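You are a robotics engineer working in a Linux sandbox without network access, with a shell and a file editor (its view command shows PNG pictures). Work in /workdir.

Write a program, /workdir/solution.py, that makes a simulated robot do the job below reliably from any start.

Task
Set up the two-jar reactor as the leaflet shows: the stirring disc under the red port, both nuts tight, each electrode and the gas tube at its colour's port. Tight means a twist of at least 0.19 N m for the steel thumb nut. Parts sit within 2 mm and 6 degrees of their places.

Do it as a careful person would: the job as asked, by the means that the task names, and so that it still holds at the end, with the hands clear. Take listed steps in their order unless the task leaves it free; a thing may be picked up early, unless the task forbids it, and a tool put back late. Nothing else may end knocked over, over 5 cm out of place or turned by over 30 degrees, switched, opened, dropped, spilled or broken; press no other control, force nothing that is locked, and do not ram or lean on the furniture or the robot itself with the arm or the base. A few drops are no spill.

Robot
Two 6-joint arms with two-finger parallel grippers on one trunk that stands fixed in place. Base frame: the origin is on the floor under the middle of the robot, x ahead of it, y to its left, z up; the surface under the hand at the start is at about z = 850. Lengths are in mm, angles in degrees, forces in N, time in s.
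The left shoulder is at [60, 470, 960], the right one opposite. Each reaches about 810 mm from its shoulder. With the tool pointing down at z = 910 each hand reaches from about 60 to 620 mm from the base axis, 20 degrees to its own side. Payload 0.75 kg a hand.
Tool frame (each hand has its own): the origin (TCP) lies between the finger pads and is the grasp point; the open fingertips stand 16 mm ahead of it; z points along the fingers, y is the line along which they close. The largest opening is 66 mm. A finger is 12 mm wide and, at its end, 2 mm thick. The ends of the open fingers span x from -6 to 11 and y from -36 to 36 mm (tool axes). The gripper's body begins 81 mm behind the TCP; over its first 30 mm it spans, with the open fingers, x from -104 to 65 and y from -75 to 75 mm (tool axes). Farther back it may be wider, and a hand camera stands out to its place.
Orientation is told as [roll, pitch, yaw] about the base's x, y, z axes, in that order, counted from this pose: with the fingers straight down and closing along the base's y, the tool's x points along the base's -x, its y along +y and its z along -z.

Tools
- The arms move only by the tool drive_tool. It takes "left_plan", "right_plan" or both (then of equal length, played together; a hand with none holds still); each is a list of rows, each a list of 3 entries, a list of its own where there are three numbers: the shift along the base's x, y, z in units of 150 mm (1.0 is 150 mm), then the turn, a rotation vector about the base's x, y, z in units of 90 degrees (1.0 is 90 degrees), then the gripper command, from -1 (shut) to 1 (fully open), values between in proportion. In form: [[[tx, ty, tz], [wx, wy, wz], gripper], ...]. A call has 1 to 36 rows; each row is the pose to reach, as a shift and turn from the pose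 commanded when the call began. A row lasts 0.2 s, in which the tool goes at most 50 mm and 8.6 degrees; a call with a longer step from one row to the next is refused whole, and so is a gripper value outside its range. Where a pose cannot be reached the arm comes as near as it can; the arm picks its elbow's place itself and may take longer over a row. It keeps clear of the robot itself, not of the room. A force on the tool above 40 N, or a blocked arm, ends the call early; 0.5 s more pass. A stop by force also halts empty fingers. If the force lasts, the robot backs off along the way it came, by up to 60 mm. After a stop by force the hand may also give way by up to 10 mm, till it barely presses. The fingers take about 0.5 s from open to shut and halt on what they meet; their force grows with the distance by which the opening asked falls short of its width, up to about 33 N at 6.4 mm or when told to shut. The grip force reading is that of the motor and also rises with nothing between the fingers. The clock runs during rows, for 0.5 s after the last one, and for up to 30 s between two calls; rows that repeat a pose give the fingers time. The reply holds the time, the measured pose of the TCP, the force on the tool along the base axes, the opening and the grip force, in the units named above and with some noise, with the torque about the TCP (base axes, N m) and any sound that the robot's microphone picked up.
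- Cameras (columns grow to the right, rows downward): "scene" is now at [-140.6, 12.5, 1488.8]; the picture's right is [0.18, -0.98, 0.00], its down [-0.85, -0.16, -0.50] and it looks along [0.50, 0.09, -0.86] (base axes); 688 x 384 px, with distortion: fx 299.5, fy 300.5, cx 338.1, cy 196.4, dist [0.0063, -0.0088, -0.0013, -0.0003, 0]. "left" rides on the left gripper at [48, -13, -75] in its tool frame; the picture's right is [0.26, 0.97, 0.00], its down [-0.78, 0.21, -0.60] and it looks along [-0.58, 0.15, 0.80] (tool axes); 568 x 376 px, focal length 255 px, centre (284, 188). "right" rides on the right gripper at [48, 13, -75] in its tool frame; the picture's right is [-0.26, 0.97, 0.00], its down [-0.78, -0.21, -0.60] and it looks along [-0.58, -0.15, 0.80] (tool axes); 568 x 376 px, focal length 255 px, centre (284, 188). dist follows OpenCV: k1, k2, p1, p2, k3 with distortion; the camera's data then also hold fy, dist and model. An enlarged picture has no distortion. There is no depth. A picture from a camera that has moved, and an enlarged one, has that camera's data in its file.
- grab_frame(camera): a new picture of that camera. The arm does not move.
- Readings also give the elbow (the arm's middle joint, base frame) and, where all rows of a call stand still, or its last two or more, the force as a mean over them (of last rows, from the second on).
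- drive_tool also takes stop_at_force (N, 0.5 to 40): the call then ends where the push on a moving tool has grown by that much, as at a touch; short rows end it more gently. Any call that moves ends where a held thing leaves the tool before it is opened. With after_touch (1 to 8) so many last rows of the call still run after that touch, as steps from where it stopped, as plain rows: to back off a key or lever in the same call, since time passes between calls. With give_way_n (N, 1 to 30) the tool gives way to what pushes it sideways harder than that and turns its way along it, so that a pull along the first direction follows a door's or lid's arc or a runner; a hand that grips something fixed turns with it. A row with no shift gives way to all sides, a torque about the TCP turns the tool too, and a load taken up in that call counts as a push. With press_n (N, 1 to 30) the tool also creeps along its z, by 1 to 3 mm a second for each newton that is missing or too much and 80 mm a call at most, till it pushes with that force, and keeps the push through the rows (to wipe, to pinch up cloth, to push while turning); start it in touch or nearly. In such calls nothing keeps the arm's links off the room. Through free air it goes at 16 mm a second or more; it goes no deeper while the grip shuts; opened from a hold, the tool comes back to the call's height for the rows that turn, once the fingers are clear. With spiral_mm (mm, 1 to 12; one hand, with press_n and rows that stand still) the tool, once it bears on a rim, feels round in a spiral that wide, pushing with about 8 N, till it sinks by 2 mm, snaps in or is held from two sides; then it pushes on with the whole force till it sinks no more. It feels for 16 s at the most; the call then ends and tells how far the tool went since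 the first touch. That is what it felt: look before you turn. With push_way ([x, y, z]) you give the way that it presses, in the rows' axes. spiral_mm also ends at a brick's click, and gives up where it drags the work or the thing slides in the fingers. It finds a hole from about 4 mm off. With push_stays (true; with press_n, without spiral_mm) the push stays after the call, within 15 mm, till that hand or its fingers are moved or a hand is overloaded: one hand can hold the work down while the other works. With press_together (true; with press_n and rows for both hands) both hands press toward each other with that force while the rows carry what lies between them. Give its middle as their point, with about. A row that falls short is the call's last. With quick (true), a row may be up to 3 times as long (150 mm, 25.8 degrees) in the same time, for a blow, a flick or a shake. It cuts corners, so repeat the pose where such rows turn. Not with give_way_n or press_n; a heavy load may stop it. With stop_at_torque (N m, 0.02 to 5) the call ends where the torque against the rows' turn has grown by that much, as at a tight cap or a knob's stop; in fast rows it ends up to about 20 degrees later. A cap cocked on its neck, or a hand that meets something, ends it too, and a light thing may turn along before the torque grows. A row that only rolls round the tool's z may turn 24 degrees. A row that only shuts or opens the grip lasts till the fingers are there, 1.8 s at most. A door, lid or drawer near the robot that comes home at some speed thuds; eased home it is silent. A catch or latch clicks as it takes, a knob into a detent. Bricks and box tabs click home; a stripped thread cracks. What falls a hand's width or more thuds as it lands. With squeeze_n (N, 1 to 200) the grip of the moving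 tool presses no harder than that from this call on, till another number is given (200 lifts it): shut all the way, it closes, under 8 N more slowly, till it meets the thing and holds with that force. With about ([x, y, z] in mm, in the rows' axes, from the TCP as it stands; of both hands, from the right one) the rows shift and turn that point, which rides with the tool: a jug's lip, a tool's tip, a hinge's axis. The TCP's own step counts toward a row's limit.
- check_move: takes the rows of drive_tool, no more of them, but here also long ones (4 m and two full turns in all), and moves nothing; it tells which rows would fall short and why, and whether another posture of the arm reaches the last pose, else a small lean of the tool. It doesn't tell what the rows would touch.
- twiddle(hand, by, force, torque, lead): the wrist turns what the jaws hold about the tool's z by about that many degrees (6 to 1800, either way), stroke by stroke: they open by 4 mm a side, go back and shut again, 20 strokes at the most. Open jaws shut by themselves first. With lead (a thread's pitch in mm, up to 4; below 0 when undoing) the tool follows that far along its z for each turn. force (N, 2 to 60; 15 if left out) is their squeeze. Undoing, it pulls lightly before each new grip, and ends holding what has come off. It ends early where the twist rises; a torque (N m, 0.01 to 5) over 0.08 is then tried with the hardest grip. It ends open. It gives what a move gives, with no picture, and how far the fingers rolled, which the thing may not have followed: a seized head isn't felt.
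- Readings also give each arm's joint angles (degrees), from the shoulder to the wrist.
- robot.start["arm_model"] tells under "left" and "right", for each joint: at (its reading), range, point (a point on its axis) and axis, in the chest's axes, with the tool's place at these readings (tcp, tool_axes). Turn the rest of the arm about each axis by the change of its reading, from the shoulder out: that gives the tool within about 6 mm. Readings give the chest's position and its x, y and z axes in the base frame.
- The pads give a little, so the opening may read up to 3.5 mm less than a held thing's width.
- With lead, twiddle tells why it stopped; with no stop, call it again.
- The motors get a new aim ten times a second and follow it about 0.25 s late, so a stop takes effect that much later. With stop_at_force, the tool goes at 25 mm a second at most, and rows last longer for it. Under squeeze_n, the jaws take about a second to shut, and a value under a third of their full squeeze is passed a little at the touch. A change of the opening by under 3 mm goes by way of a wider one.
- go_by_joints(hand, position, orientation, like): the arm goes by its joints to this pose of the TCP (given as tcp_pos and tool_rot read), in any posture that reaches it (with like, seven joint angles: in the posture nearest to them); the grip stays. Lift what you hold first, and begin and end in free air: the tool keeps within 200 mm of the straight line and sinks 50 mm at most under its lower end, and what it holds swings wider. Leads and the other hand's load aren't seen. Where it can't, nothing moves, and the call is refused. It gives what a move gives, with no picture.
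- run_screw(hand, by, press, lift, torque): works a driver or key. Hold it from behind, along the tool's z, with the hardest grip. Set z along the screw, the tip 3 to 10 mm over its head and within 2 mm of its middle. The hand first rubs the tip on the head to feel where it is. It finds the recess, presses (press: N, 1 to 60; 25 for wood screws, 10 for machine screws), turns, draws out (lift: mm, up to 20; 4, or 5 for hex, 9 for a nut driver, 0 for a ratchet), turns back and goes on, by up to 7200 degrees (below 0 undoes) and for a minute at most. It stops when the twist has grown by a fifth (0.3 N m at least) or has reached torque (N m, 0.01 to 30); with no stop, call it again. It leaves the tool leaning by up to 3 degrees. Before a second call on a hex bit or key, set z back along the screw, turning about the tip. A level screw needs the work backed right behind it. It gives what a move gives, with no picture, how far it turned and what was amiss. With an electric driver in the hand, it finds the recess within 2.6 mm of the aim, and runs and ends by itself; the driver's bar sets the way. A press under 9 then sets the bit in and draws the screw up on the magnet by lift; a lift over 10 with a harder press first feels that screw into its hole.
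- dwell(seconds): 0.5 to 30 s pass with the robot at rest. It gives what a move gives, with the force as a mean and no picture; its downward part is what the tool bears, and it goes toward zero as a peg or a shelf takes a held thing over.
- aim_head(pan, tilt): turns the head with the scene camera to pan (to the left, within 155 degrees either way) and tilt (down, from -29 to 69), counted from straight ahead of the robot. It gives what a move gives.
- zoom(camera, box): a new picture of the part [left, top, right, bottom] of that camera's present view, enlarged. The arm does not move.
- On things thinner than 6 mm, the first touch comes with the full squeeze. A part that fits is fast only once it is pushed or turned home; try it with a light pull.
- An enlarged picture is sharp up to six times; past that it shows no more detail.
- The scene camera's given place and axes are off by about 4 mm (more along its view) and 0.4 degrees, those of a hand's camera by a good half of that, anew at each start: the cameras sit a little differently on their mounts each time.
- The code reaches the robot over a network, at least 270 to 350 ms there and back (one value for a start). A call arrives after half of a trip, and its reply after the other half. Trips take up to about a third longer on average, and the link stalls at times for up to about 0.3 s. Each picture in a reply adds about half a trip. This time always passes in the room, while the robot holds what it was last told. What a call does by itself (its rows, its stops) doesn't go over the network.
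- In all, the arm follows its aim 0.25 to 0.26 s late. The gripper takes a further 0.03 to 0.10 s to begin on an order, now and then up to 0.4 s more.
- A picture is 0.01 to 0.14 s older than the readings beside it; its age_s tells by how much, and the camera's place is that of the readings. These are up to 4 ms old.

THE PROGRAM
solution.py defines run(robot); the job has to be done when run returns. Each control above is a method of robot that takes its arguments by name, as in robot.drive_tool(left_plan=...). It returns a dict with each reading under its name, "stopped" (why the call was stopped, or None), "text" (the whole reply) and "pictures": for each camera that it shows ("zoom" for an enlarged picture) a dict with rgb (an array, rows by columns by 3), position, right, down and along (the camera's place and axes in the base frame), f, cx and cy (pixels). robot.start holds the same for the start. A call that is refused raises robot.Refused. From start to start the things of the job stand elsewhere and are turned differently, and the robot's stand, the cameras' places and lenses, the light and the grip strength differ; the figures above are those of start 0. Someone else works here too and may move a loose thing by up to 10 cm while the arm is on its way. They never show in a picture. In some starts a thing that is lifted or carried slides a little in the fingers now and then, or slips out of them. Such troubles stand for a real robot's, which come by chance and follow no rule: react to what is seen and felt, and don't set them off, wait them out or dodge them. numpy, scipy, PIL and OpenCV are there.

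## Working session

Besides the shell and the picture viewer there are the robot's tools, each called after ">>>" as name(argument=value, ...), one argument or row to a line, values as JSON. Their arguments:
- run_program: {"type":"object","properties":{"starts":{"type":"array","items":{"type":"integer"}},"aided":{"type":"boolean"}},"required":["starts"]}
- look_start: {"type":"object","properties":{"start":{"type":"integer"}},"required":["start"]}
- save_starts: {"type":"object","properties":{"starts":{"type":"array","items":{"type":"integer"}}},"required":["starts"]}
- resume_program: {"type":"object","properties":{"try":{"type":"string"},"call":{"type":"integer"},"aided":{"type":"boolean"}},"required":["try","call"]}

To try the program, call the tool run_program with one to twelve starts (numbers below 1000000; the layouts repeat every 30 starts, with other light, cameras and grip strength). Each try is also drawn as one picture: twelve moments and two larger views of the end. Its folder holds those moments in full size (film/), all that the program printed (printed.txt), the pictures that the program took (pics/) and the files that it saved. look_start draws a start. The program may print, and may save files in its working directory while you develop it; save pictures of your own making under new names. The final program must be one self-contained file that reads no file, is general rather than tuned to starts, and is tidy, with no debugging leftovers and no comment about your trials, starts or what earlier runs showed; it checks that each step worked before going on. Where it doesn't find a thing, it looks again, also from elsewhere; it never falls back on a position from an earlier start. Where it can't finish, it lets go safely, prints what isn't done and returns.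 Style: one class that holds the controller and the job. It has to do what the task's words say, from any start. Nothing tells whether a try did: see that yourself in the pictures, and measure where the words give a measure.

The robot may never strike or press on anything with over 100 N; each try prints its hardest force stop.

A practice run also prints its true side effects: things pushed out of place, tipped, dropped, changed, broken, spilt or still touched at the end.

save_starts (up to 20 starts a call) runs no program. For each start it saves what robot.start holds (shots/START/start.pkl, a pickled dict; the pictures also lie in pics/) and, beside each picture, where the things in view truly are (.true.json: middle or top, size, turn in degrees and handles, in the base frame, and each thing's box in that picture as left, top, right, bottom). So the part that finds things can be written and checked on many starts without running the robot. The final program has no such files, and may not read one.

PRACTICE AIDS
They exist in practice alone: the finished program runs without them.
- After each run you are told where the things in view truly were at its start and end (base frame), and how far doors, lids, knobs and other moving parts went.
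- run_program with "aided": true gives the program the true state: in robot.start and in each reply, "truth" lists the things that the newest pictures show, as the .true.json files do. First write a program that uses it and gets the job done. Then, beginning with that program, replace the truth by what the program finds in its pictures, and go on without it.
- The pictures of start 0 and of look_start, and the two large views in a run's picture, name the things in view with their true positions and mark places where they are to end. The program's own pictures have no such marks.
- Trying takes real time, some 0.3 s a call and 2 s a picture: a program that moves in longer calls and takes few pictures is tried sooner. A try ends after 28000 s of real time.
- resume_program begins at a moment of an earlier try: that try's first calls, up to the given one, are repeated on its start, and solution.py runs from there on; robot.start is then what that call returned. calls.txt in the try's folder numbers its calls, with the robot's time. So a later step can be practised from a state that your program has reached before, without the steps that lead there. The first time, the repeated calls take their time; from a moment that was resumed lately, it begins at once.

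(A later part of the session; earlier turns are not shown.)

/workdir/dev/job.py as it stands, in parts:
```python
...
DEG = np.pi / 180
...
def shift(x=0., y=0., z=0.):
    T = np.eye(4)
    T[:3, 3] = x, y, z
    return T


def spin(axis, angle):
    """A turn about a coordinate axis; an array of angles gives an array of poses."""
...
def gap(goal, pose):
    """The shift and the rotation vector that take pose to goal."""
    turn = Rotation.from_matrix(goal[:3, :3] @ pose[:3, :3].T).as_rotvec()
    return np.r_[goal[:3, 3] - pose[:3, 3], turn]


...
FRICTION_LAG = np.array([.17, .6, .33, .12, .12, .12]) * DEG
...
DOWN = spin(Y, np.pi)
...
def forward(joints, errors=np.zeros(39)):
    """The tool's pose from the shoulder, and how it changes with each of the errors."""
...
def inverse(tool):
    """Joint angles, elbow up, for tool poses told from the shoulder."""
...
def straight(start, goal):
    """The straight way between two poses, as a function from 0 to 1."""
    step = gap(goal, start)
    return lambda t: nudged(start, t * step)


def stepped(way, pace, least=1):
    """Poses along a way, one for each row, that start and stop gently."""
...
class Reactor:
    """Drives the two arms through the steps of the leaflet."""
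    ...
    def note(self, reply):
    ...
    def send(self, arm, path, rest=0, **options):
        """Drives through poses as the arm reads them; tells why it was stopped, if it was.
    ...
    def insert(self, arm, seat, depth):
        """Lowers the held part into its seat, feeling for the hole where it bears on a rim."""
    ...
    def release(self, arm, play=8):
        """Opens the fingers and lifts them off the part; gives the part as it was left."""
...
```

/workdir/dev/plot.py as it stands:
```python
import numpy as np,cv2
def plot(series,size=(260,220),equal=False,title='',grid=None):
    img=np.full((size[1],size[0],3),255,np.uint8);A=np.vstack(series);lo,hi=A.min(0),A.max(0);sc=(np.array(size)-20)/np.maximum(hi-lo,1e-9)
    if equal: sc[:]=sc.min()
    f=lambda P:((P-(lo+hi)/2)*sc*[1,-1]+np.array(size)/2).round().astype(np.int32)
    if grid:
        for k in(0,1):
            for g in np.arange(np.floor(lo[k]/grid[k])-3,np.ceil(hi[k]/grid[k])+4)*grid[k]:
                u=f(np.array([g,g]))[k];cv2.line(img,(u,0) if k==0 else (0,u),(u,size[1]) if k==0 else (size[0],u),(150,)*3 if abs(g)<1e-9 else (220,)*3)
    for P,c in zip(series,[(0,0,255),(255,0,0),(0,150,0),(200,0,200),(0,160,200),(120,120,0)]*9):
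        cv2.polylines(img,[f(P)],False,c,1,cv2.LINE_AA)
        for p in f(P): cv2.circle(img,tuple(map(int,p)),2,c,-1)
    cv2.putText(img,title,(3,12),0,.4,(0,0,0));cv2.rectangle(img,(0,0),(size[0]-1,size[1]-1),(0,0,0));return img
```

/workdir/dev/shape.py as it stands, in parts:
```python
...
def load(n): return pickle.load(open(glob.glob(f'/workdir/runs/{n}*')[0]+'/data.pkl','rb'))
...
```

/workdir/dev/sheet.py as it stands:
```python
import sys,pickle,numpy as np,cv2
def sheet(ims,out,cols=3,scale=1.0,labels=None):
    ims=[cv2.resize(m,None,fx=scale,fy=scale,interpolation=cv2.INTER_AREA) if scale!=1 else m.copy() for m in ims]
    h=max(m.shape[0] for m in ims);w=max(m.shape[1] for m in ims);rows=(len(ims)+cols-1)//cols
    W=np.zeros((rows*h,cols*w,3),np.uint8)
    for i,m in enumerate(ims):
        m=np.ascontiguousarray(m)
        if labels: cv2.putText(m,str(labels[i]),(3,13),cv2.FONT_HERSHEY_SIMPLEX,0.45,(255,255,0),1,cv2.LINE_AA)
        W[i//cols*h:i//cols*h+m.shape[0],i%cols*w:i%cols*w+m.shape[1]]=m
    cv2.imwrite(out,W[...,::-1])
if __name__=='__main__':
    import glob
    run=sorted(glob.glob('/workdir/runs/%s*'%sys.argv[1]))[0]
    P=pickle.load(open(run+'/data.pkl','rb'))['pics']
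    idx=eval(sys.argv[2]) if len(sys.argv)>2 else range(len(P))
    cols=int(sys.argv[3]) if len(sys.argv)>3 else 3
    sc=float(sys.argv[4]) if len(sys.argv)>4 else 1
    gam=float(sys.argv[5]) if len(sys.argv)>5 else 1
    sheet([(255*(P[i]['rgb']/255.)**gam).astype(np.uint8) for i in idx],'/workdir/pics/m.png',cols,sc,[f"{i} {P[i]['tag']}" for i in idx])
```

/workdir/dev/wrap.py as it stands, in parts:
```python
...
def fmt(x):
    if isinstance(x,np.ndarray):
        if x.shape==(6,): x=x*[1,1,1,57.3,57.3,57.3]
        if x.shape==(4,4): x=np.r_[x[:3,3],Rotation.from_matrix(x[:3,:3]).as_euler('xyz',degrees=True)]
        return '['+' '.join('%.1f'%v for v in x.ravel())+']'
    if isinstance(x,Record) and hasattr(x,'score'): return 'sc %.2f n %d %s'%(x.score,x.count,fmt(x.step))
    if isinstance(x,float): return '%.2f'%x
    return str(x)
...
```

View /workdir/pics/m.png

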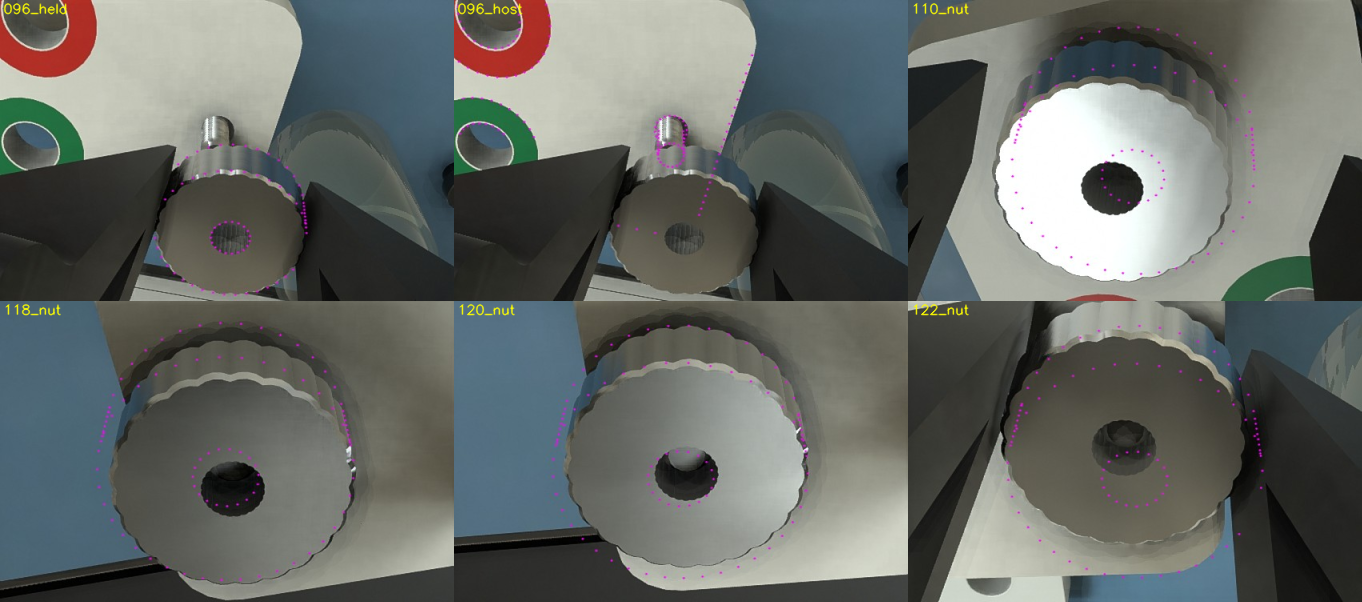

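```bash
cd /workdir && for r in 1 2 5 8 15 17; do echo == $r; awk '/plan nut/{p=1} /plan bushing/{p=0} !p' runs/018_start$r/log.txt | grep ' plan \| over \| down \| spiral \| in \|trouble\| held \| host ' | awk '{t=$3; if(t=="plan") printf "\n%s %s %s: ",$4,$5,$6; else if(t=="held"||t=="host") printf "%s%s ",t=="held"?"h":"H",$5; else if(t=="over") printf "o%s %s %s] ",$4,$5,$6; else if(t=="down") printf "d%s %s %s f%s ",$5,$6,$7,$13; else if(t=="spiral") printf "SP%s %s %s ",$4,$5,$6; else printf "%s ",$4}' | sed 's/\[//g; s/\]//g'; echo; done; grep -h spiral runs/018_start*/calls.log | sed 's/.*spiral_mm.: 3}//' | cut -c1-200
```

```text
== 1

lid right 40: h0.80 H0.00 o-1.7 0.0 20.3 d-0.5 1.3 15.7 f-1.0 d-0.7 1.2 2.1 f2.9 d-0.7 1.1 2.1 f0.3 SP-2.4 3.4 -1.8 True 
bushing left 5: h0.63 H0.92 o1.0 -1.0 10.9 d1.1 -1.1 8.4 f3.5 d1.2 -0.9 8.3 f10.2 SP-1.6 2.4 1.3 d-1.4 2.6 1.4 f1.3 True 
green right 60: h0.52 H0.00 o0.4 -0.3 77.7 d-0.9 1.4 72.6 f0.8 d-0.2 2.3 72.6 f6.4 SP0.6 4.6 68.5 d1.5 10.4 67.5 f15.9 d-3.5 9.2 54.5 f18.4 d-1.7 13.5 53.4 f25.8 d-1.4 -0.4 -0.7 f16.6 True 
blue right 35: h0.62 H0.83 o0.2 0.6 72.9 d0.2 0.3 64.6 f1.1 d0.2 -2.4 39.9 f0.7 d0.6 -0.7 22.4 f0.2 d0.7 1.1 5.0 f1.4 d0.1 0.6 0.1 f0.9 True 
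bridge right -50: h0.65 H0.77 o0.7 -0.9 65.3 d-1.3 -0.8 59.7 f2.3 d0.2 -0.3 49.8 f1.2 d-0.0 -0.5 23.0 f-0.2 d-0.3 -0.9 -0.4 f1.4 True 
== 2

lid right 25: h0.88 H0.00 o0.3 0.2 24.1 d0.2 -0.4 15.9 f-1.3 d0.1 0.4 0.5 f-2.3 d0.3 0.5 0.2 f7.3 True 
bushing left 10: h0.25 H0.04 o0.1 -0.6 12.4 d0.1 -0.4 8.1 f6.6 d0.5 -0.8 8.1 f8.6 SP-3.0 0.5 7.9 d-3.8 1.4 7.8 f8.6 SP-7.2 5.3 7.6 d-7.0 5.3 7.5 f16.0 False 
green right 40: h0.61 H0.18 o0.2 -0.9 73.5 d-0.1 -1.2 67.3 f2.0 d2.3 2.1 62.5 f9.6 d4.6 4.5 62.1 f18.8 SP-0.9 -2.4 58.8 d2.3 0.8 58.1 f15.5 SP-0.3 -5.7 54.7 d2.0 -8.3 11.5 f1.9 d2.9 -6.4 -1.0 f3.5 True 
blue right 20: h0.56 H0.18 o0.6 0.3 72.1 d-0.6 -0.6 68.6 f1.5 d-0.6 -0.1 58.4 f0.9 d0.6 -0.8 38.2 f-0.5 d-0.1 0.3 20.4 f1.2 d1.5 -0.3 1.1 f3.3 d1.5 -0.3 1.0 f3.0 True 
bridge right 40: h0.47 H0.15 o0.0 0.5 65.5 d1.2 0.1 62.2 f0.0 d2.4 0.9 61.5 f4.3 SP9.0 -1.1 56.9 d13.9 0.2 45.5 f14.7 d16.9 -1.8 31.1 f16.9 d-11.1 1.2 -14.9 f4.0 True 
== 5

lid right 20: h0.93 H0.00 o0.1 0.1 24.2 d0.3 0.4 21.9 f10.6 d0.7 1.1 21.9 f12.7 SP-2.5 -0.5 1.1 d-2.0 0.0 4.2 f-2.0 SP-2.1 1.6 0.8 d-2.2 1.9 0.6 f13.1 True 
bushing right 35: h0.57 H0.22 o0.1 -0.1 14.7 d0.4 0.4 12.5 f1.0 d0.3 0.2 9.1 f2.3 d1.8 1.7 8.1 f6.9 SP-1.0 1.9 1.3 d-0.9 2.3 5.3 f-1.3 SP-1.4 4.1 1.6 d-1.7 3.8 1.5 f8.1 True 
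green right 40: h0.50 H0.12 o0.5 0.3 73.3 d0.3 0.4 73.1 f3.5 SP3.7 5.3 70.8 d6.2 10.2 70.3 f12.7 SP-1.3 3.9 0.7 d0.7 4.3 0.6 f4.3 True 
blue right 20: h0.56 H0.41 o0.0 0.9 73.9 d-0.8 -1.8 65.5 f-1.6 d1.7 -0.0 44.7 f1.7 d-0.4 -0.9 22.7 f1.2 d2.5 -0.6 9.1 f5.0 d3.7 1.6 7.9 f14.4 d3.1 2.0 7.5 f16.4 SP-2.0 -0.8 -0.8 True 
bridge right -35: h0.61 H0.74 o-0.5 0.6 65.3 d0.2 0.7 62.7 f0.3 d-0.6 -0.2 52.8 f1.2 d-0.4 -0.6 31.4 f0.4 d-0.3 -1.0 5.9 f2.5 d-0.3 -0.3 3.1 f0.2 d0.1 -0.6 0.2 f1.4 True 
== 8

lid right 15: h0.87 H0.00 o-1.5 1.6 27.5 d0.3 0.5 22.0 f3.2 d0.3 0.6 22.0 f5.7 SP-1.2 0.8 1.0 d-1.2 0.7 0.9 f4.9 True 
bushing left 10: h0.37 H0.93 o0.1 0.6 10.6 d0.2 0.3 5.0 f1.8 d0.1 0.1 -0.0 f6.5 True 
green right 40: h0.61 H0.20 o-0.3 0.2 73.0 d-1.2 -0.8 63.1 f0.8 d-1.0 -0.7 39.7 f0.2 d-1.1 -0.4 13.2 f0.9 d-1.2 0.9 8.1 f2.0 d-1.4 1.0 0.8 f7.7 d-1.7 1.3 0.7 f8.0 True 
blue right 15: h0.54 H0.67 o-0.3 -0.1 73.7 d-1.0 -2.0 64.2 f1.4 d0.1 0.2 44.3 f1.9 d0.8 -0.8 22.9 f0.8 d-0.7 0.1 3.2 f0.9 d-0.2 0.3 0.2 f5.0 True 
bridge right 30: h0.79 H0.54 o0.4 0.2 63.8 d-1.8 -0.7 55.1 f1.2 d-1.5 -0.4 34.1 f1.5 d-1.6 -0.7 11.6 f1.2 d-0.8 0.5 -0.3 f5.6 True 
== 15

lid right 20: h0.66 H0.00 o0.2 -0.1 24.6 d-0.5 0.4 20.1 f-1.5 d-0.9 -0.1 13.2 f-1.0 d-0.4 0.4 3.1 f5.9 d-0.3 0.4 3.1 f6.1 SP-1.1 1.0 2.6 d-1.1 1.0 2.6 f2.0 SP-2.1 1.5 2.3 d-2.1 1.6 2.2 f7.4 False no no 
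bushing left 25: h0.39 H0.78 o0.3 -0.2 11.4 d0.7 0.3 4.9 f0.4 d1.3 -0.4 1.1 f6.3 d1.1 -0.2 1.1 f6.5 True 
green right 40: h0.65 H0.29 o0.5 -0.1 76.3 d1.9 0.8 72.4 f8.8 d2.1 0.9 72.3 f10.2 SP-1.0 4.0 0.5 d-0.1 3.3 4.3 f-1.5 SP0.9 6.3 0.4 d-0.3 5.0 0.3 f10.0 True 
blue right 15: h0.63 H0.77 o-0.3 -0.3 73.3 d-1.5 -0.0 68.5 f1.1 d2.1 -0.8 59.8 f1.9 d-1.5 0.5 33.0 f1.4 d-0.2 -0.7 11.0 f1.5 d0.8 0.3 -0.1 f3.8 True 
bridge right -35: h0.74 H0.68 o-0.6 -0.2 64.3 d-0.4 0.2 60.4 f1.5 d-1.4 -0.1 53.5 f-2.1 d-0.8 -0.2 32.2 f1.9 d-0.4 0.6 13.2 f1.9 d0.1 0.9 -0.2 f7.1 True 
== 17

lid left 15: h0.98 H0.00 o0.1 -0.5 23.9 d1.0 0.5 18.3 f-1.1 d0.4 0.3 0.1 f10.8 True 
bushing left 10: h0.52 H0.88 o-0.0 -0.5 11.0 d-0.2 0.8 4.4 f2.7 d0.4 -0.0 -0.6 f7.6 True 
green left 25: h0.70 H0.84 o0.3 0.6 73.9 d0.8 1.1 66.8 f1.1 d0.7 0.7 44.2 f1.1 d0.4 -0.7 22.6 f1.3 d-0.5 0.7 2.1 f0.8 d1.8 -1.0 -0.7 f5.0 True 
blue right 35: h0.54 H0.81 o-0.3 0.3 72.7 d0.7 -0.6 68.4 f0.8 d0.5 0.4 60.5 f1.1 d-0.1 -1.3 37.7 f1.3 d-0.5 0.3 24.3 f1.4 d-0.8 -0.3 2.2 f1.5 d0.3 1.2 0.6 f5.0 d0.8 1.1 0.6 f6.2 True 
bridge left 40: h0.71 H0.74 o0.9 -0.2 65.8 d0.4 0.9 59.1 f0.9 d0.7 1.2 51.8 f0.7 d0.2 0.3 29.6 f0.5 d-0.4 0.1 8.7 f0.7 d0.6 -1.0 -0.8 f3.7 True 
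 None | right joints allow a turn about the tool's z of: [160.0, -180.0] / the right tool went since the first touch: [-1.1, -3.9, -2.3]
 None | right joints allow a turn about the tool's z of: [160.0, -180.0] / the right tool went since the first touch: [-0.8, -4.2, -2.3]
 None | right joints allow a turn about the tool's z of: [230.0, -120.0] / the right tool went since the first touch: [-1.4, 2.3, -3.8]
 stopped in row 2 (left hand): it sank and bears again, or is held from two sides; the commanded pose is now the measured one | left joints allow a turn about the tool's z of: [170.0, -170.0] / the le
 None | right joints allow a turn about the tool's z of: [220.0, -130.0] / the right tool went since the first touch: [0.0, 1.3, -3.9]
 None | right joints allow a turn about the tool's z of: [220.0, -130.0] / the right tool went since the first touch: [-1.0, 0.5, -0.4]
 None | right joints allow a turn about the tool's z of: [220.0, -130.0] / the right tool went since the first touch: [-1.0, 0.2, -0.6]
 stopped in row 2 (right hand): it sank and bears again, or is held from two sides; the commanded pose is now the measured one | right joints allow a turn about the tool's z of: [190.0, -160.0] / the 
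 None | right joints allow a turn about the tool's z of: [190.0, -160.0] / the right tool went since the first touch: [-2.1, 0.1, -0.3]
 None | left joints allow a turn about the tool's z of: [230.0, -120.0] / the left tool went since the first touch: [-3.7, 1.3, -0.4]
 None | left joints allow a turn about the tool's z of: [230.0, -120.0] / the left tool went since the first touch: [-3.4, 3.7, -0.4]
 None | right joints allow a turn about the tool's z of: [170.0, -170.0] / the right tool went since the first touch: [-2.9, -3.1, -3.3]
 None | right joints allow a turn about the tool's z of: [170.0, -170.0] / the right tool went since the first touch: [-2.2, -3.7, -3.3]
 None | right joints allow a turn about the tool's z of: [220.0, -120.0] / the right tool went since the first touch: [5.7, -3.7, -4.5]
 stopped in row 2 (right hand): it sank and bears again, or is held from two sides; the commanded pose is now the measured one | right joints allow a turn about the tool's z of: [220.0, -130.0] / the 
 None | right joints allow a turn about the tool's z of: [210.0, -130.0] / the right tool went since the first touch: [-1.3, 0.6, -0.2]
 stopped in row 2 (right hand): it sank and bears again, or is held from two sides; the commanded pose is now the measured one | right joints allow a turn about the tool's z of: [180.0, -170.0] / the 
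 None | right joints allow a turn about the tool's z of: [180.0, -170.0] / the right tool went since the first touch: [-1.6, 0.8, 0.0]
 None | right joints allow a turn about the tool's z of: [180.0, -160.0] / the right tool went since the first touch: [0.5, 1.7, -2.6]
 stopped in row 2 (right hand): it sank and bears again, or is held from two sides; the commanded pose is now the measured one | right joints allow a turn about the tool's z of: [180.0, -160.0] / the 
 None | right joints allow a turn about the tool's z of: [150.0, -200.0] / the right tool went since the first touch: [-0.4, -2.1, 0.0]
 stopped in row 2 (right hand): it sank and bears again, or is held from two sides; the commanded pose is now the measured one | right joints allow a turn about the tool's z of: [200.0, -140.0] / the 
```

```bash
cd /workdir && sed -n '164,174p' runs/018_start0/calls.txt | cut -c1-400; sed -n '165,168p' runs/018_start0/calls.log | cut -c1-400; ls runs/018_start0; python3 - <<'E'
import pickle
d=pickle.load(open('/workdir/shots/0/start.pkl','rb'));print(d['text'][:1500]);print(d['arm_model']['left']['range'],d['arm_model']['left']['at'])
E
```

```text
164 485.9 s zoom
165 487.8 s drive_tool
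166 488.8 s drive_tool
167 489.9 s drive_tool
168 490.9 s drive_tool
169 491.9 s drive_tool
170 493.0 s drive_tool
171 494.1 s drive_tool
172 495.1 s drive_tool
173 496.7 s drive_tool
174 498.2 s drive_tool
165 487.8 drive_tool {'right_plan': 1} None | right joints allow a turn about the tool's z of: [160.0, -180.0]
166 488.8 drive_tool {'right_plan': 1} None | right joints allow a turn about the tool's z of: [160.0, -180.0]
167 489.9 drive_tool {'right_plan': 1} None | right joints allow a turn about the tool's z of: [160.0, -180.0]
168 490.9 drive_tool {'right_plan': 1} None | right joints allow a turn about the tool's z of: [160.0, -180.0]
calls.log
calls.txt
ck104.pkl
ck116.pkl
ck124.pkl
ck133.pkl
ck151.pkl
ck161.pkl
ck184.pkl
ck195.pkl
ck211.pkl
ck220.pkl
ck239.pkl
ck34.pkl
ck60.pkl
ck79.pkl
ck92.pkl
film
film.png
log.txt
ov
pics
printed.txt
solution.py
views.pkl
time_s: 0.0
left_tcp_pos: [266.5, 112.4, 1073.5]
left_tool_rot: [0.8, 0.5, -0.2]
left_wrist_force: [-0.5, -0.1, -0.2]
left_wrist_torque: [0.01, 0.03, 0.01]
left_grip_width: 66.2
left_gripper_force: 0.1
left_joint angles: [60.0, 11.4, 0.0, 72.6, 0.1, 96.9, 59.7]
left_elbow: [118.6, 366.1, 1242.3]
right_tcp_pos: [266.1, -112.0, 1073.5]
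right_tool_rot: [-0.8, 0.4, 0.1]
right_wrist_force: [0.4, 0.3, 0.6]
right_wrist_torque: [0.02, 0.01, 0.01]
right_grip_width: 65.9
right_gripper_force: 0.1
right_joint angles: [60.0, 11.4, 0.0, 72.6, 0.0, 96.8, 59.8]
right_elbow: [119.6, -367.0, 1242.3]
chest position: [-0.1, 0.1, 960.1]
chest axes: [[1.0, -0.0002, 0.0], [0.0002, 1.0, 0.0], [0.0, 0.0, 1.0]]
head pan, tilt: [10.6, 59.8]
[[-175.0, 175.0], [-104.0, 70.0], [0.0, 0.0], [2.0, 178.0], [-175.0, 175.0], [-105.0, 126.0], [-175.0, 175.0]] [59.98, 11.44, 0.0, 72.63, 0.07, 96.89, 59.75]
```

```bash
cd /workdir
cat > solution.py <<'E'
import sys
sys.path.insert(0,'/workdir/dev')
from wrap import *
def run(robot):
    s=Reactor(robot);D=[];rng=np.random.default_rng(1)
    def rows(Q,tag):
        plan={}
        for k,a in enumerate(s.arms):
            q0=inverse(a.read);R=[]
            for q in Q:
                st=gap(forward(q0+q[k])[0],a.read);R.append([list(st[:3]/150),list(st[3:]/(90*DEG)),1])
            plan[a.name+'_plan']=R
        r=s.note(robot.drive_tool(**plan))
        D.append((tag,np.array(Q),np.array([inverse(a.read) for a in s.arms]),r['time_s'],[a.force for a in s.arms]));pickle.dump(D,open('d.pkl','wb'))
    now=lambda:np.array([inverse(a.read) for a in s.arms])
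    L=FRICTION_LAG
    for P in ([(300,-330,100,10),(370,430,100,35)],[(230,-250,60,0),(250,400,60,25)]):
        G=[]
        for a,(x,y,z,t) in zip(s.arms,P):
            T=shift(x,y,z+40)@spin(Z,np.arctan2(y,x))@spin(Y,-t*DEG)@DOWN
            if a.name=='left': T=shift(x,y*.3,z+40)@spin(Z,np.arctan2(y*.3,x))@spin(Y,-t*DEG)@DOWN
            else: T=shift(np.hypot(x,y),0,z+40)@spin(Y,-t*DEG)@DOWN
            s.send(a,stepped(straight(a.read,shift(z=60)@T),30)+stepped(straight(shift(z=60)@T,T),20));G.append(T)
        Z2=np.zeros((2,6));rows([Z2],'rest')
        for sg,n in((-1,10),(1,16),(-1,12)):
            for i in range(n): rows([Z2+sg*.3*L],'stair')
        down=np.array([np.sign(inverse(shift(z=-5)@a.read)-inverse(a.read)+1e-5) for a in s.arms])
        for i in range(5): rows([-down*3.2*L]*2+[-down*1.2*L,-down*.4*L,Z2],'cycle')
        for i in range(4):
            d=rng.normal(size=(2,6))*.3*DEG;rows([d-down*3.2*L]*2+[d-down*1.2*L,d-down*.4*L,d],'cyclestep')
        for i in range(3):
            d=np.array([inverse(shift(z=-3)@a.read)-inverse(a.read) for a in s.arms]);rows([d/2,d],'descend')
        for i in range(7):
            d=rng.normal(size=(2,6))*.3*DEG*(i>2);rows([d+f*L for f in(2.2,2.2,-1.9,-1.9,1.6,1.6,-1.35,-1.35,1.1,1.1,-.9,-.9,0)],'degauss')
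        for i in range(7):
            d=rng.normal(size=(2,6))*.3*DEG*(i>2);rows([d+f*L for f in(3,-3,2.6,-2.6,2.2,-2.2,1.8,-1.8,1.5,-1.5,1.2,-1.2,0)],'fast')
    a=s.arms[0];z=a.read[:3,2]
    for ang in (-140,280,-140):
        n=int(abs(ang)/23)+1
        try:
            r=s.note(robot.drive_tool(left_plan=[[[0,0,0],list(a.read[:3,2]*ang/90*(k+1)/n),1] for k in range(n)]))
            print(ang,r['time_s'],r['stopped'],fmt(a.read),r['left_wrist_torque'],r['left_joint angles'])
        except robot.Refused as e: print(ang,e)
E
```

```text
(no output)
```

>>> run_program(
  starts=[0,1,5],
  aided=true,
)

```text
start 0: the program crashed; ended at 98 s after 61 calls; force stops 0; side effects: none; picture: runs/019_start0/film.png
truly, at the start (base frame, mm): cell jar middle [257.0, 287.0, 891.0], turned -3.0 degrees; sealing collar middle [342.0, 473.0, 857.0], turned 102.0 degrees; cell jar middle [341.0, 171.0, 891.0], turned 94.0 degrees; sealing collar middle [386.0, 379.0, 863.0], turned -17.0 degrees; stirring disc middle [323.0, 330.0, 861.0], turned 68.0 degrees; cell lid middle [243.0, -255.0, 861.0], turned -90.0 degrees; bushing middle [329.0, 226.0, 865.0], turned 105.0 degrees; bushing middle [214.0, 59.0, 865.0], turned 155.0 degrees; working electrode middle [380.0, -345.0, 912.0], turned -90.0 degrees; reference electrode middle [380.0, -165.0, 912.0], turned -90.0 degrees; counter electrode middle [380.0, -225.0, 912.0], turned -90.0 degrees; gas tube middle [380.0, -285.0, 915.0], turned -90.0 degrees; salt bridge middle [322.0, -255.0, 930.0], turned -90.0 degrees; steel thumb nut middle [368.0, 107.0, 862.0], turned 74.0 degrees; steel thumb nut middle [387.0, -117.0, 862.0], turned -25.0 degrees; set-up board middle [305.0, 10.0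, 891.0], turned -90.0 degrees
truly, at the end (base frame, mm): cell jar middle [257.0, 287.0, 891.0], turned -3.0 degrees; sealing collar middle [342.0, 473.0, 857.0], turned 102.0 degrees; cell jar middle [341.0, 171.0, 891.0], turned 94.0 degrees; sealing collar middle [386.0, 379.0, 863.0], turned -17.0 degrees; stirring disc middle [323.0, 330.0, 861.0], turned 68.0 degrees; cell lid middle [243.0, -255.0, 861.0], turned -90.0 degrees; bushing middle [329.0, 226.0, 865.0], turned 105.0 degrees; bushing middle [214.0, 59.0, 865.0], turned 155.0 degrees; working electrode middle [380.0, -345.0, 912.0], turned -90.0 degrees; reference electrode middle [380.0, -165.0, 912.0], turned -90.0 degrees; counter electrode middle [380.0, -225.0, 912.0], turned -90.0 degrees; gas tube middle [380.0, -285.0, 915.0], turned -90.0 degrees; salt bridge middle [322.0, -255.0, 930.0], turned -90.0 degrees; steel thumb nut middle [368.0, 107.0, 862.0], turned 74.0 degrees; steel thumb nut middle [387.0, -117.0, 862.0], turned -25.0 degrees; webcam middle [689.0, -398.0, 909.0], turned -90.0 degrees
Traceback (most recent call last):
  File "solution.py", line 36, in run
    d=rng.normal(size=(2,6))*.3*DEG*(i>2);rows([d+f*L for f in(3,-3,2.6,-2.6,2.2,-2.2,1.8,-1.8,1.5,-1.5,1.2,-1.2,0)],'fast')
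                                          ~~~~^^^^^^^^^^^^^^^^^^^^^^^^^^^^^^^^^^^^^^^^^^^^^^^^^^^^^^^^^^^^^^^^^^^^^^^^^^^^^^
  File "solution.py", line 13, in rows
    r=s.note(robot.drive_tool(**plan))
             ~~~~~~~~~~~~~~~~^^^^^^^^
Refused: row 2 steps farther than a row can; nothing moved

start 1: the program crashed; ended at 94 s after 61 calls; force stops 0; side effects: none; picture: runs/019_start1/film.png
truly, at the start (base frame, mm): cell jar middle [378.0, 298.0, 891.0], turned -40.0 degrees; sealing collar middle [379.0, 439.0, 863.0], turned 55.0 degrees; cell jar middle [491.0, 229.0, 891.0], turned -28.0 degrees; sealing collar middle [524.0, 431.0, 863.0], turned 49.0 degrees; stirring disc middle [446.0, 349.0, 861.0], turned 126.0 degrees; cell lid middle [393.0, -205.0, 861.0], turned -90.0 degrees; bushing middle [378.0, 191.0, 865.0], turned 80.0 degrees; bushing middle [349.0, -6.0, 865.0], turned -178.0 degrees; working electrode middle [530.0, -295.0, 912.0], turned -90.0 degrees; reference electrode middle [530.0, -115.0, 912.0], turned -90.0 degrees; counter electrode middle [530.0, -175.0, 912.0], turned -90.0 degrees; gas tube middle [530.0, -235.0, 915.0], turned -90.0 degrees; salt bridge middle [472.0, -205.0, 930.0], turned -90.0 degrees; steel thumb nut middle [530.0, 165.0, 862.0], turned -90.0 degrees; steel thumb nut middle [525.0, -55.0, 862.0], turned -80.0 degrees; jar stand middle [435.0, 60.0, 913.0], turned -90.0 degrees
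truly, at the end (base frame, mm): cell jar middle [378.0, 298.0, 891.0], turned -40.0 degrees; sealing collar middle [379.0, 439.0, 863.0], turned 55.0 degrees; cell jar middle [491.0, 229.0, 891.0], turned -28.0 degrees; sealing collar middle [524.0, 431.0, 863.0], turned 49.0 degrees; stirring disc middle [446.0, 349.0, 861.0], turned 126.0 degrees; cell lid middle [393.0, -205.0, 861.0], turned -90.0 degrees; bushing middle [537.0, 60.0, 868.0], turned -70.0 degrees; bushing middle [378.0, 191.0, 865.0], turned 80.0 degrees; bushing middle [349.0, -6.0, 865.0], turned -178.0 degrees; working electrode middle [530.0, -295.0, 912.0], turned -90.0 degrees; reference electrode middle [530.0, -115.0, 912.0], turned -90.0 degrees; counter electrode middle [530.0, -175.0, 912.0], turned -90.0 degrees; gas tube middle [530.0, -235.0, 915.0], turned -90.0 degrees; salt bridge middle [472.0, -205.0, 930.0], turned -90.0 degrees; steel thumb nut middle [530.0, 165.0, 862.0], turned -90.0 degrees; steel thumb nut middle [525.0, -55.0, 862.0], turned -80.0 degrees
Traceback (most recent call last):
  File "solution.py", line 36, in run
    d=rng.normal(size=(2,6))*.3*DEG*(i>2);rows([d+f*L for f in(3,-3,2.6,-2.6,2.2,-2.2,1.8,-1.8,1.5,-1.5,1.2,-1.2,0)],'fast')
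                                          ~~~~^^^^^^^^^^^^^^^^^^^^^^^^^^^^^^^^^^^^^^^^^^^^^^^^^^^^^^^^^^^^^^^^^^^^^^^^^^^^^^
  File "solution.py", line 13, in rows
    r=s.note(robot.drive_tool(**plan))
             ~~~~~~~~~~~~~~~~^^^^^^^^
Refused: row 2 steps farther than a row can; nothing moved

start 5: the program crashed; ended at 100 s after 61 calls; force stops 0; side effects: none; picture: runs/019_start5/film.png
truly, at the start (base frame, mm): cell jar middle [357.0, 190.0, 891.0], turned -90.0 degrees; sealing collar middle [339.0, 351.0, 863.0], turned 21.0 degrees; cell jar middle [446.0, 224.0, 891.0], turned 138.0 degrees; sealing collar middle [488.0, 374.0, 863.0], turned -75.0 degrees; stirring disc middle [371.0, 459.0, 855.0], turned 46.0 degrees; cell lid middle [319.0, -252.0, 861.0], turned -90.0 degrees; bushing middle [447.0, 4.0, 865.0], turned 49.0 degrees; bushing middle [389.0, -152.0, 865.0], turned 126.0 degrees; bushing middle [552.0, -163.0, 859.0], turned 75.0 degrees; working electrode middle [480.0, -345.0, 912.0], turned -90.0 degrees; reference electrode middle [480.0, -165.0, 912.0], turned -90.0 degrees; counter electrode middle [480.0, -225.0, 912.0], turned -90.0 degrees; gas tube middle [480.0, -285.0, 915.0], turned -90.0 degrees; salt bridge middle [422.0, -255.0, 930.0], turned -90.0 degrees; steel thumb nut middle [478.0, 126.0, 862.0], turned 101.0 degrees; notebook middle [430.0, -695.0, 856.0], turned -94.0 degrees
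truly, at the end (base frame, mm): cell jar middle [357.0, 190.0, 891.0], turned -90.0 degrees; sealing collar middle [339.0, 351.0, 863.0], turned 21.0 degrees; cell jar middle [446.0, 224.0, 891.0], turned 138.0 degrees; sealing collar middle [488.0, 374.0, 863.0], turned -75.0 degrees; stirring disc middle [371.0, 459.0, 855.0], turned 46.0 degrees; cell lid middle [319.0, -252.0, 861.0], turned -90.0 degrees; bushing middle [447.0, 4.0, 865.0], turned 49.0 degrees; bushing middle [389.0, -152.0, 865.0], turned 126.0 degrees; bushing middle [552.0, -163.0, 859.0], turned 75.0 degrees; working electrode middle [480.0, -345.0, 912.0], turned -90.0 degrees; gas tube middle [480.0, -285.0, 915.0], turned -90.0 degrees; salt bridge middle [422.0, -255.0, 930.0], turned -90.0 degrees; steel thumb nut middle [478.0, 126.0, 862.0], turned 101.0 degrees; red lead middle [645.0, -412.0, 852.0]; webcam middle [789.0, -398.0, 909.0], turned -90.0 degrees; medium stir bar middle [634.0, -635.0, 858.0], turned -96.0 degrees
Traceback (most recent call last):
  File "solution.py", line 36, in run
    d=rng.normal(size=(2,6))*.3*DEG*(i>2);rows([d+f*L for f in(3,-3,2.6,-2.6,2.2,-2.2,1.8,-1.8,1.5,-1.5,1.2,-1.2,0)],'fast')
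                                          ~~~~^^^^^^^^^^^^^^^^^^^^^^^^^^^^^^^^^^^^^^^^^^^^^^^^^^^^^^^^^^^^^^^^^^^^^^^^^^^^^^
  File "solution.py", line 13, in rows
    r=s.note(robot.drive_tool(**plan))
             ~~~~~~~~~~~~~~~~^^^^^^^^
Refused: row 2 steps farther than a row can; nothing moved
```

```bash
cd /workdir/dev && rm -f ../pics/m.png && cat > a5.py <<'E'
from wrap import *
from plot import plot
ims=[]
for r in (0,5):
    D=pickle.load(open(f'/workdir/runs/019_start{r}/d.pkl','rb'))
    cmd=np.cumsum([d[1][-1] for d in D],0)/DEG;q=np.array([d[2] for d in D])/DEG;q=q-q[0];tags=np.array([d[0] for d in D])
    for k in(0,1):
        m=(tags=='stair')|(tags=='rest')
        ims.append(np.hstack([plot([np.c_[cmd[m,k,j],q[m,k,j]]],(270,200),True,'s%d a%d j%d'%(r,k,j),(.2,.2)) for j in(0,1,2,3,4)]))
        e=cmd-q
        for t in('cycle','cyclestep','descend','degauss'):
            print(r,k,t,' | '.join(' '.join('%.2f'%v for v in e[tags==t,k,j]) for j in(0,1,2,4)))
cv2.imwrite('../pics/m.png',np.vstack(ims))
E
python3 a5.py
```

```text
0 0 cycle 0.24 0.49 0.54 0.30 0.43 | -0.28 -0.45 -0.09 -0.59 -0.66 | 0.26 0.41 0.30 0.54 0.54 | -0.16 -0.14 -0.19 -0.23 -0.25
0 0 cyclestep 0.28 0.22 0.14 0.09 | -0.49 -0.27 -0.24 -0.63 | 0.65 0.45 0.34 0.45 | -0.33 -0.24 -0.21 -0.34
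0 0 descend 0.07 0.03 0.09 | -0.45 -0.33 -0.24 | 0.51 0.48 0.30 | -0.29 -0.47 -0.29
0 0 degauss 0.30 0.03 0.03 0.00 0.11 0.17 0.04 | 0.32 0.03 0.33 0.25 0.15 0.10 0.16 | -0.07 0.27 0.09 -0.11 -0.06 -0.01 0.19 | -0.16 -0.22 -0.04 0.09 0.22 0.02 -0.18
0 1 cycle -0.03 -0.01 -0.00 -0.11 -0.02 | -0.33 -0.49 -0.43 -0.46 -0.31 | 0.55 0.55 0.68 0.70 0.43 | -0.21 -0.25 -0.33 -0.13 -0.01
0 1 cyclestep -0.03 -0.04 0.03 -0.13 | -0.27 -0.35 -0.48 -0.41 | 0.48 0.57 0.68 0.65 | 0.00 -0.19 -0.53 -0.16
0 1 descend -0.09 -0.10 -0.11 | -0.54 -0.63 -0.36 | 0.99 1.16 0.52 | -0.38 -0.55 -0.08
0 1 degauss -0.08 0.03 -0.12 -0.25 0.07 -0.05 0.13 | 0.67 0.82 0.64 0.59 -0.15 0.69 0.63 | 0.30 0.05 0.13 -0.33 0.85 0.34 -0.03 | 0.10 -0.01 -0.21 0.36 -0.29 -0.14 0.32
5 0 cycle 0.09 0.18 -0.01 0.12 0.17 | -0.21 -0.08 -0.36 -0.48 -0.25 | 0.16 0.15 0.26 0.28 0.41 | -0.04 0.05 0.02 0.21 0.06
5 0 cyclestep 0.21 -0.14 -0.15 0.24 | -0.21 -0.41 -0.19 -0.04 | 0.13 -0.03 0.18 0.10 | 0.21 0.18 0.10 -0.07
5 0 descend 0.26 0.31 0.26 | -0.14 -0.21 -0.21 | 0.17 0.37 0.31 | -0.04 -0.17 -0.11
5 0 degauss 0.10 -0.10 0.18 -0.20 0.02 0.07 -0.21 | 0.15 0.52 0.40 0.07 0.21 0.54 0.45 | 0.30 -0.22 -0.12 -0.05 0.12 -0.42 -0.47 | 0.13 0.38 0.11 0.30 -0.03 0.49 0.38
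5 1 cycle -0.00 -0.12 -0.20 -0.08 0.15 | -0.54 -0.38 -0.44 -0.65 -0.75 | 0.59 0.48 0.68 0.93 0.98 | -0.14 0.01 -0.44 -0.17 -0.32
5 1 cyclestep 0.02 0.04 0.01 0.17 | -0.71 -0.30 -0.25 -0.54 | 0.60 -0.02 -0.20 0.25 | 0.10 0.33 0.51 0.05
5 1 descend 0.13 0.06 0.08 | -0.45 -0.45 -0.49 | 0.46 0.51 0.48 | 0.06 0.01 0.07
5 1 degauss 0.12 -0.19 -0.20 -0.22 -0.15 0.08 -0.12 | 0.07 0.48 0.50 0.32 0.56 0.28 0.71 | 0.71 -0.06 -0.07 -0.13 -0.00 0.06 -0.70 | -0.21 0.34 0.23 0.74 0.38 0.28 0.72
```

View /workdir/pics/m.png

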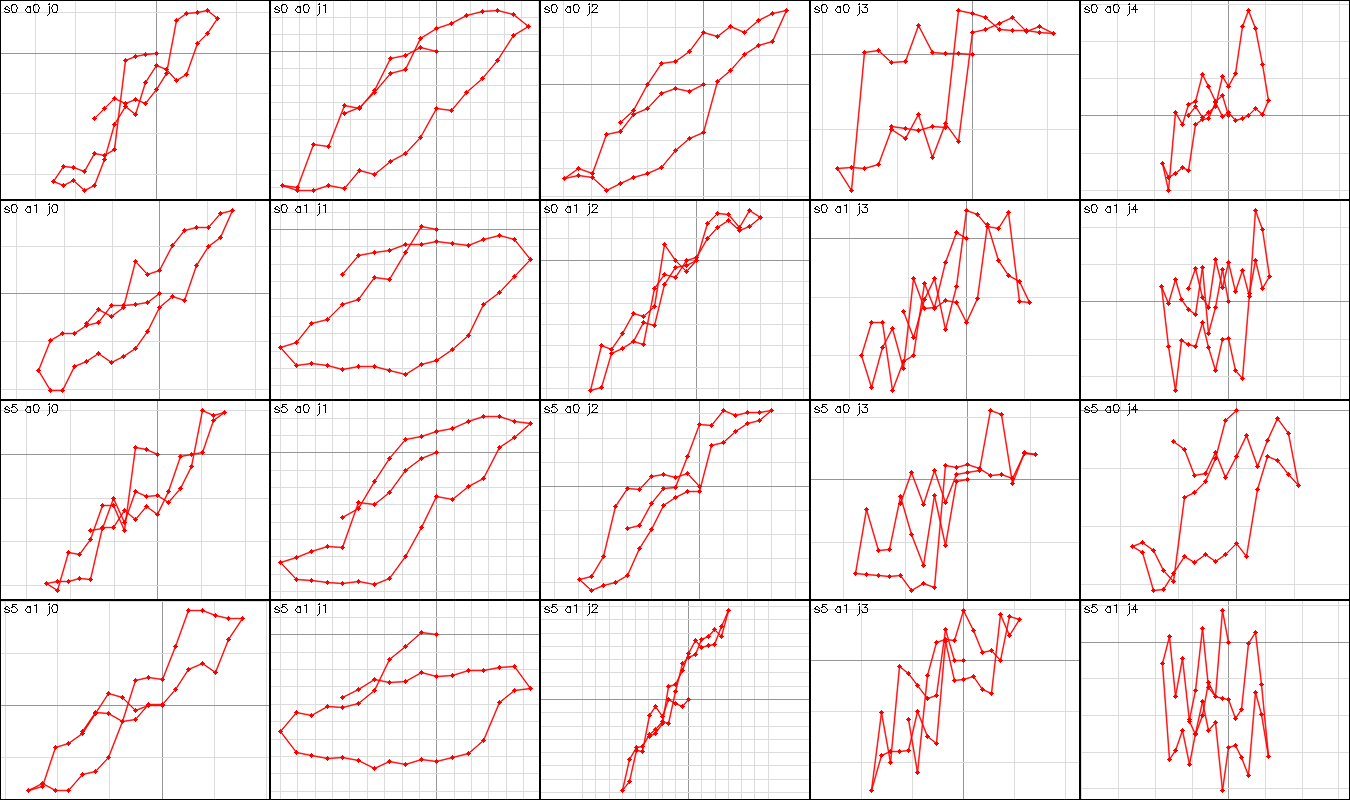

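```bash
cd /workdir/dev && cat > a6.py <<'E'
from wrap import *
np.set_printoptions(precision=2)
for r in (0,1,5):
    D=pickle.load(open(f'/workdir/runs/019_start{r}/d.pkl','rb'))
    cmd=np.cumsum([d[1][-1] for d in D],0);q=np.array([d[2] for d in D]);tags=np.array([d[0] for d in D])
    for k in(0,1):
        e=np.array([gap(forward(a)[0],forward(q[0,k]+c)[0]) for a,c in zip(q[:,k],cmd[:,k])])
        for t in('cycle','cyclestep','descend','degauss'):
            print(r,k,t,' | '.join(' '.join('%.1f'%v for v in e[tags==t,j]*(1 if j<3 else 57.3)) for j in(0,1,2,4)))
        if r==0: print(np.array([gap(forward(a)[0],forward(q[0,k])[0])*[1,1,1,57.3,57.3,57.3] for a in q[9:19,k]]))
E
python3 a6.py
```

```text
0 0 cycle 0.4 1.0 -0.3 1.7 1.7 | -1.6 -2.6 -2.1 -1.9 -2.1 | -0.2 -0.2 1.1 -0.3 -0.7 | 0.2 0.2 -0.1 0.3 0.3
0 0 cyclestep 1.6 0.8 0.5 1.3 | -1.3 -1.2 -1.1 -1.4 | 0.8 1.0 0.6 -1.0 | 0.1 0.0 0.1 0.5
0 0 descend 1.2 0.3 0.1 | -1.3 -0.8 -1.0 | 0.4 0.7 0.3 | 0.3 0.4 0.3
0 0 degauss -2.2 -0.3 -0.9 -0.6 0.1 -0.7 -0.7 | -1.5 -0.5 -0.1 0.1 -0.3 -1.2 -0.2 | 1.2 1.6 2.3 0.8 0.6 0.5 1.9 | 0.0 -0.0 -0.3 -0.2 -0.3 -0.0 -0.2
[[-2.40 -3.80 12.60 -1.19 -2.35 -0.28]
 [-2.70 -3.90 12.80 -1.15 -2.25 -0.08]
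 [-2.70 -4.00 13.00 -1.19 -2.35 -0.08]
 [-2.70 -3.90 13.10 -1.19 -2.35 -0.08]
 [-2.50 -4.20 13.30 -1.19 -2.35 -0.08]
 [-2.50 -3.70 13.20 -1.09 -2.38 -0.06]
 [-2.70 -3.00 11.60 -0.94 -1.90 -0.06]
 [-2.60 -1.80 11.70 -0.84 -1.93 -0.04]
 [-2.30 -1.80 10.60 -0.87 -1.71 -0.06]
 [-2.60 -1.60  9.30 -0.69 -1.46 -0.14]]
0 1 cycle 1.3 1.6 1.5 2.2 1.6 | -0.3 -0.1 -0.6 0.0 -0.6 | 0.3 -1.4 -0.1 0.2 0.0 | -0.0 0.2 0.1 -0.1 -0.1
0 1 cyclestep 1.7 1.5 1.1 1.9 | -1.0 -0.8 -1.1 -0.3 | 0.7 0.2 -0.9 0.2 | -0.2 -0.0 0.3 -0.1
0 1 descend 2.3 2.4 1.8 | -0.6 -0.5 -0.4 | 1.0 0.9 -0.1 | -0.1 0.0 -0.1
0 1 degauss -0.8 -2.0 -1.9 -1.2 1.4 -1.4 -0.7 | 0.3 -0.6 0.6 1.4 -0.6 -0.3 -1.6 | 8.9 8.4 6.8 4.1 4.0 9.0 6.6 | -1.1 -0.9 -0.6 -0.6 -0.4 -0.9 -0.9
[[-1.50 -3.50 18.60 -0.58 -2.10 -0.20]
 [-1.10 -4.40 22.10 -0.66 -2.50 -0.06]
 [-0.80 -4.90 24.60 -0.57 -3.00 -0.10]
 [-0.70 -4.90 22.60 -0.57 -2.90 -0.10]
 [-1.60 -4.60 21.90 -0.74 -2.60 -0.12]
 [-1.80 -4.10 21.90 -0.65 -2.60 -0.06]
 [-2.00 -3.70 20.30 -0.58 -2.40 -0.10]
 [-2.30 -3.30 20.20 -0.41 -2.30  0.01]
 [-2.80 -3.30 18.20 -0.41 -2.10 -0.09]
 [-2.90 -2.90 17.70 -0.33 -2.10 -0.13]]
1 0 cycle 0.5 0.3 0.2 0.2 0.5 | -1.8 -1.7 -1.5 -2.0 -1.8 | 0.0 1.3 0.9 1.1 -0.2 | 0.2 0.0 0.3 -0.1 0.3
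1 0 cyclestep 1.4 0.8 0.5 0.4 | -1.6 -1.7 -1.1 -1.7 | 0.4 0.7 0.0 -0.9 | 0.0 0.1 0.0 0.4
1 0 descend -0.3 0.3 0.2 | -1.2 -1.3 -1.2 | 1.4 1.6 1.5 | 0.3 0.1 0.2
1 0 degauss -1.3 -0.8 -0.5 -0.9 -1.0 -0.2 -1.5 | -0.2 -0.3 0.1 -0.3 0.3 -0.4 -0.7 | 1.7 1.6 1.1 0.9 0.7 2.2 1.1 | -0.2 -0.2 -0.0 -0.3 -0.1 -0.4 -0.2
1 1 cycle 0.2 0.0 1.0 0.7 1.7 | -2.5 -2.3 -2.0 -1.9 -1.5 | 0.6 1.5 0.8 0.0 -0.4 | -0.2 -0.2 -0.2 -0.1 -0.1
1 1 cyclestep 0.9 1.0 0.9 1.2 | -1.7 -0.9 -1.7 -0.6 | 0.1 -0.3 -1.2 1.2 | -0.1 -0.1 0.2 -0.2
1 1 descend 1.1 1.3 0.8 | -0.6 -0.5 -0.5 | 2.8 2.0 1.6 | -0.2 -0.1 0.0
1 1 degauss -0.8 -1.2 -1.1 -0.7 -1.0 0.2 -1.6 | 0.3 -0.9 1.2 -1.5 -0.7 0.3 -0.1 | 8.6 6.2 7.0 6.7 7.7 8.4 7.3 | -1.1 -0.8 -0.9 -0.8 -1.0 -0.9 -0.9
5 0 cycle 0.8 0.6 1.6 2.5 1.6 | -0.2 -0.6 -0.5 -1.0 -1.3 | -0.2 0.5 -0.4 -0.8 1.1 | 0.0 -0.1 0.1 -0.1 -0.2
5 0 cyclestep 1.4 1.9 1.5 -0.2 | -1.0 0.5 0.2 -0.9 | -0.3 -2.3 0.1 0.3 | -0.1 0.2 -0.1 0.0
5 0 descend 0.3 0.5 0.6 | -1.1 -1.4 -1.2 | 0.2 0.9 0.6 | 0.0 0.0 0.0
5 0 degauss 0.7 -0.5 -1.3 1.1 -0.4 -1.0 -0.9 | -0.5 0.6 -0.6 1.1 -0.2 -0.2 0.9 | 2.7 1.8 1.5 0.3 1.9 0.8 0.0 | -0.6 -0.6 -0.3 -0.3 -0.3 -0.5 -0.3
5 1 cycle 2.2 2.0 1.3 3.1 3.0 | -0.0 1.0 1.4 0.3 -0.7 | -1.4 -0.3 -0.3 -0.1 -1.0 | 0.1 -0.1 0.2 -0.1 0.1
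5 1 cyclestep 3.3 1.6 1.7 2.1 | -0.1 0.1 -0.6 -1.0 | -2.5 -2.4 -2.8 -3.4 | -0.0 -0.0 -0.1 0.2
5 1 descend 2.2 2.3 2.5 | -0.8 -0.2 -0.3 | -1.0 -0.8 -1.2 | -0.1 -0.1 -0.1
5 1 degauss 0.8 -0.3 -0.7 1.0 -0.3 0.2 -1.3 | -0.2 1.9 2.0 1.7 1.5 -0.6 0.9 | 5.4 5.0 4.9 3.7 6.3 3.7 3.4 | -0.6 -0.8 -0.7 -0.9 -0.9 -0.6 -0.7
```

```bash
cd /workdir/dev && rm -f ../pics/m.png; python3 - <<'E'
import glob,cv2
from sheet import sheet
fs=[];L=[]
for r,ks in((8,(0,3,4,5)),(15,(1,2,3,4)),(1,(0,3,4,5))):
    H=sorted(glob.glob(f'/workdir/runs/018_start{r}/ov/*host*'));E=sorted(glob.glob(f'/workdir/runs/018_start{r}/ov/*held*'))
    for k in ks:
        a=cv2.imread(H[k]);b=cv2.imread(E[k]);m=(b[...,1]<90)&(b[...,0]>170)&(b[...,2]>170);a[m]=(0,255,255);fs.append(a[...,::-1]);L.append('%d %s'%(r,H[k][-12:-4]))
sheet(fs,'/workdir/pics/m.png',4,.8,L)
E
```

```text
(no output)
```

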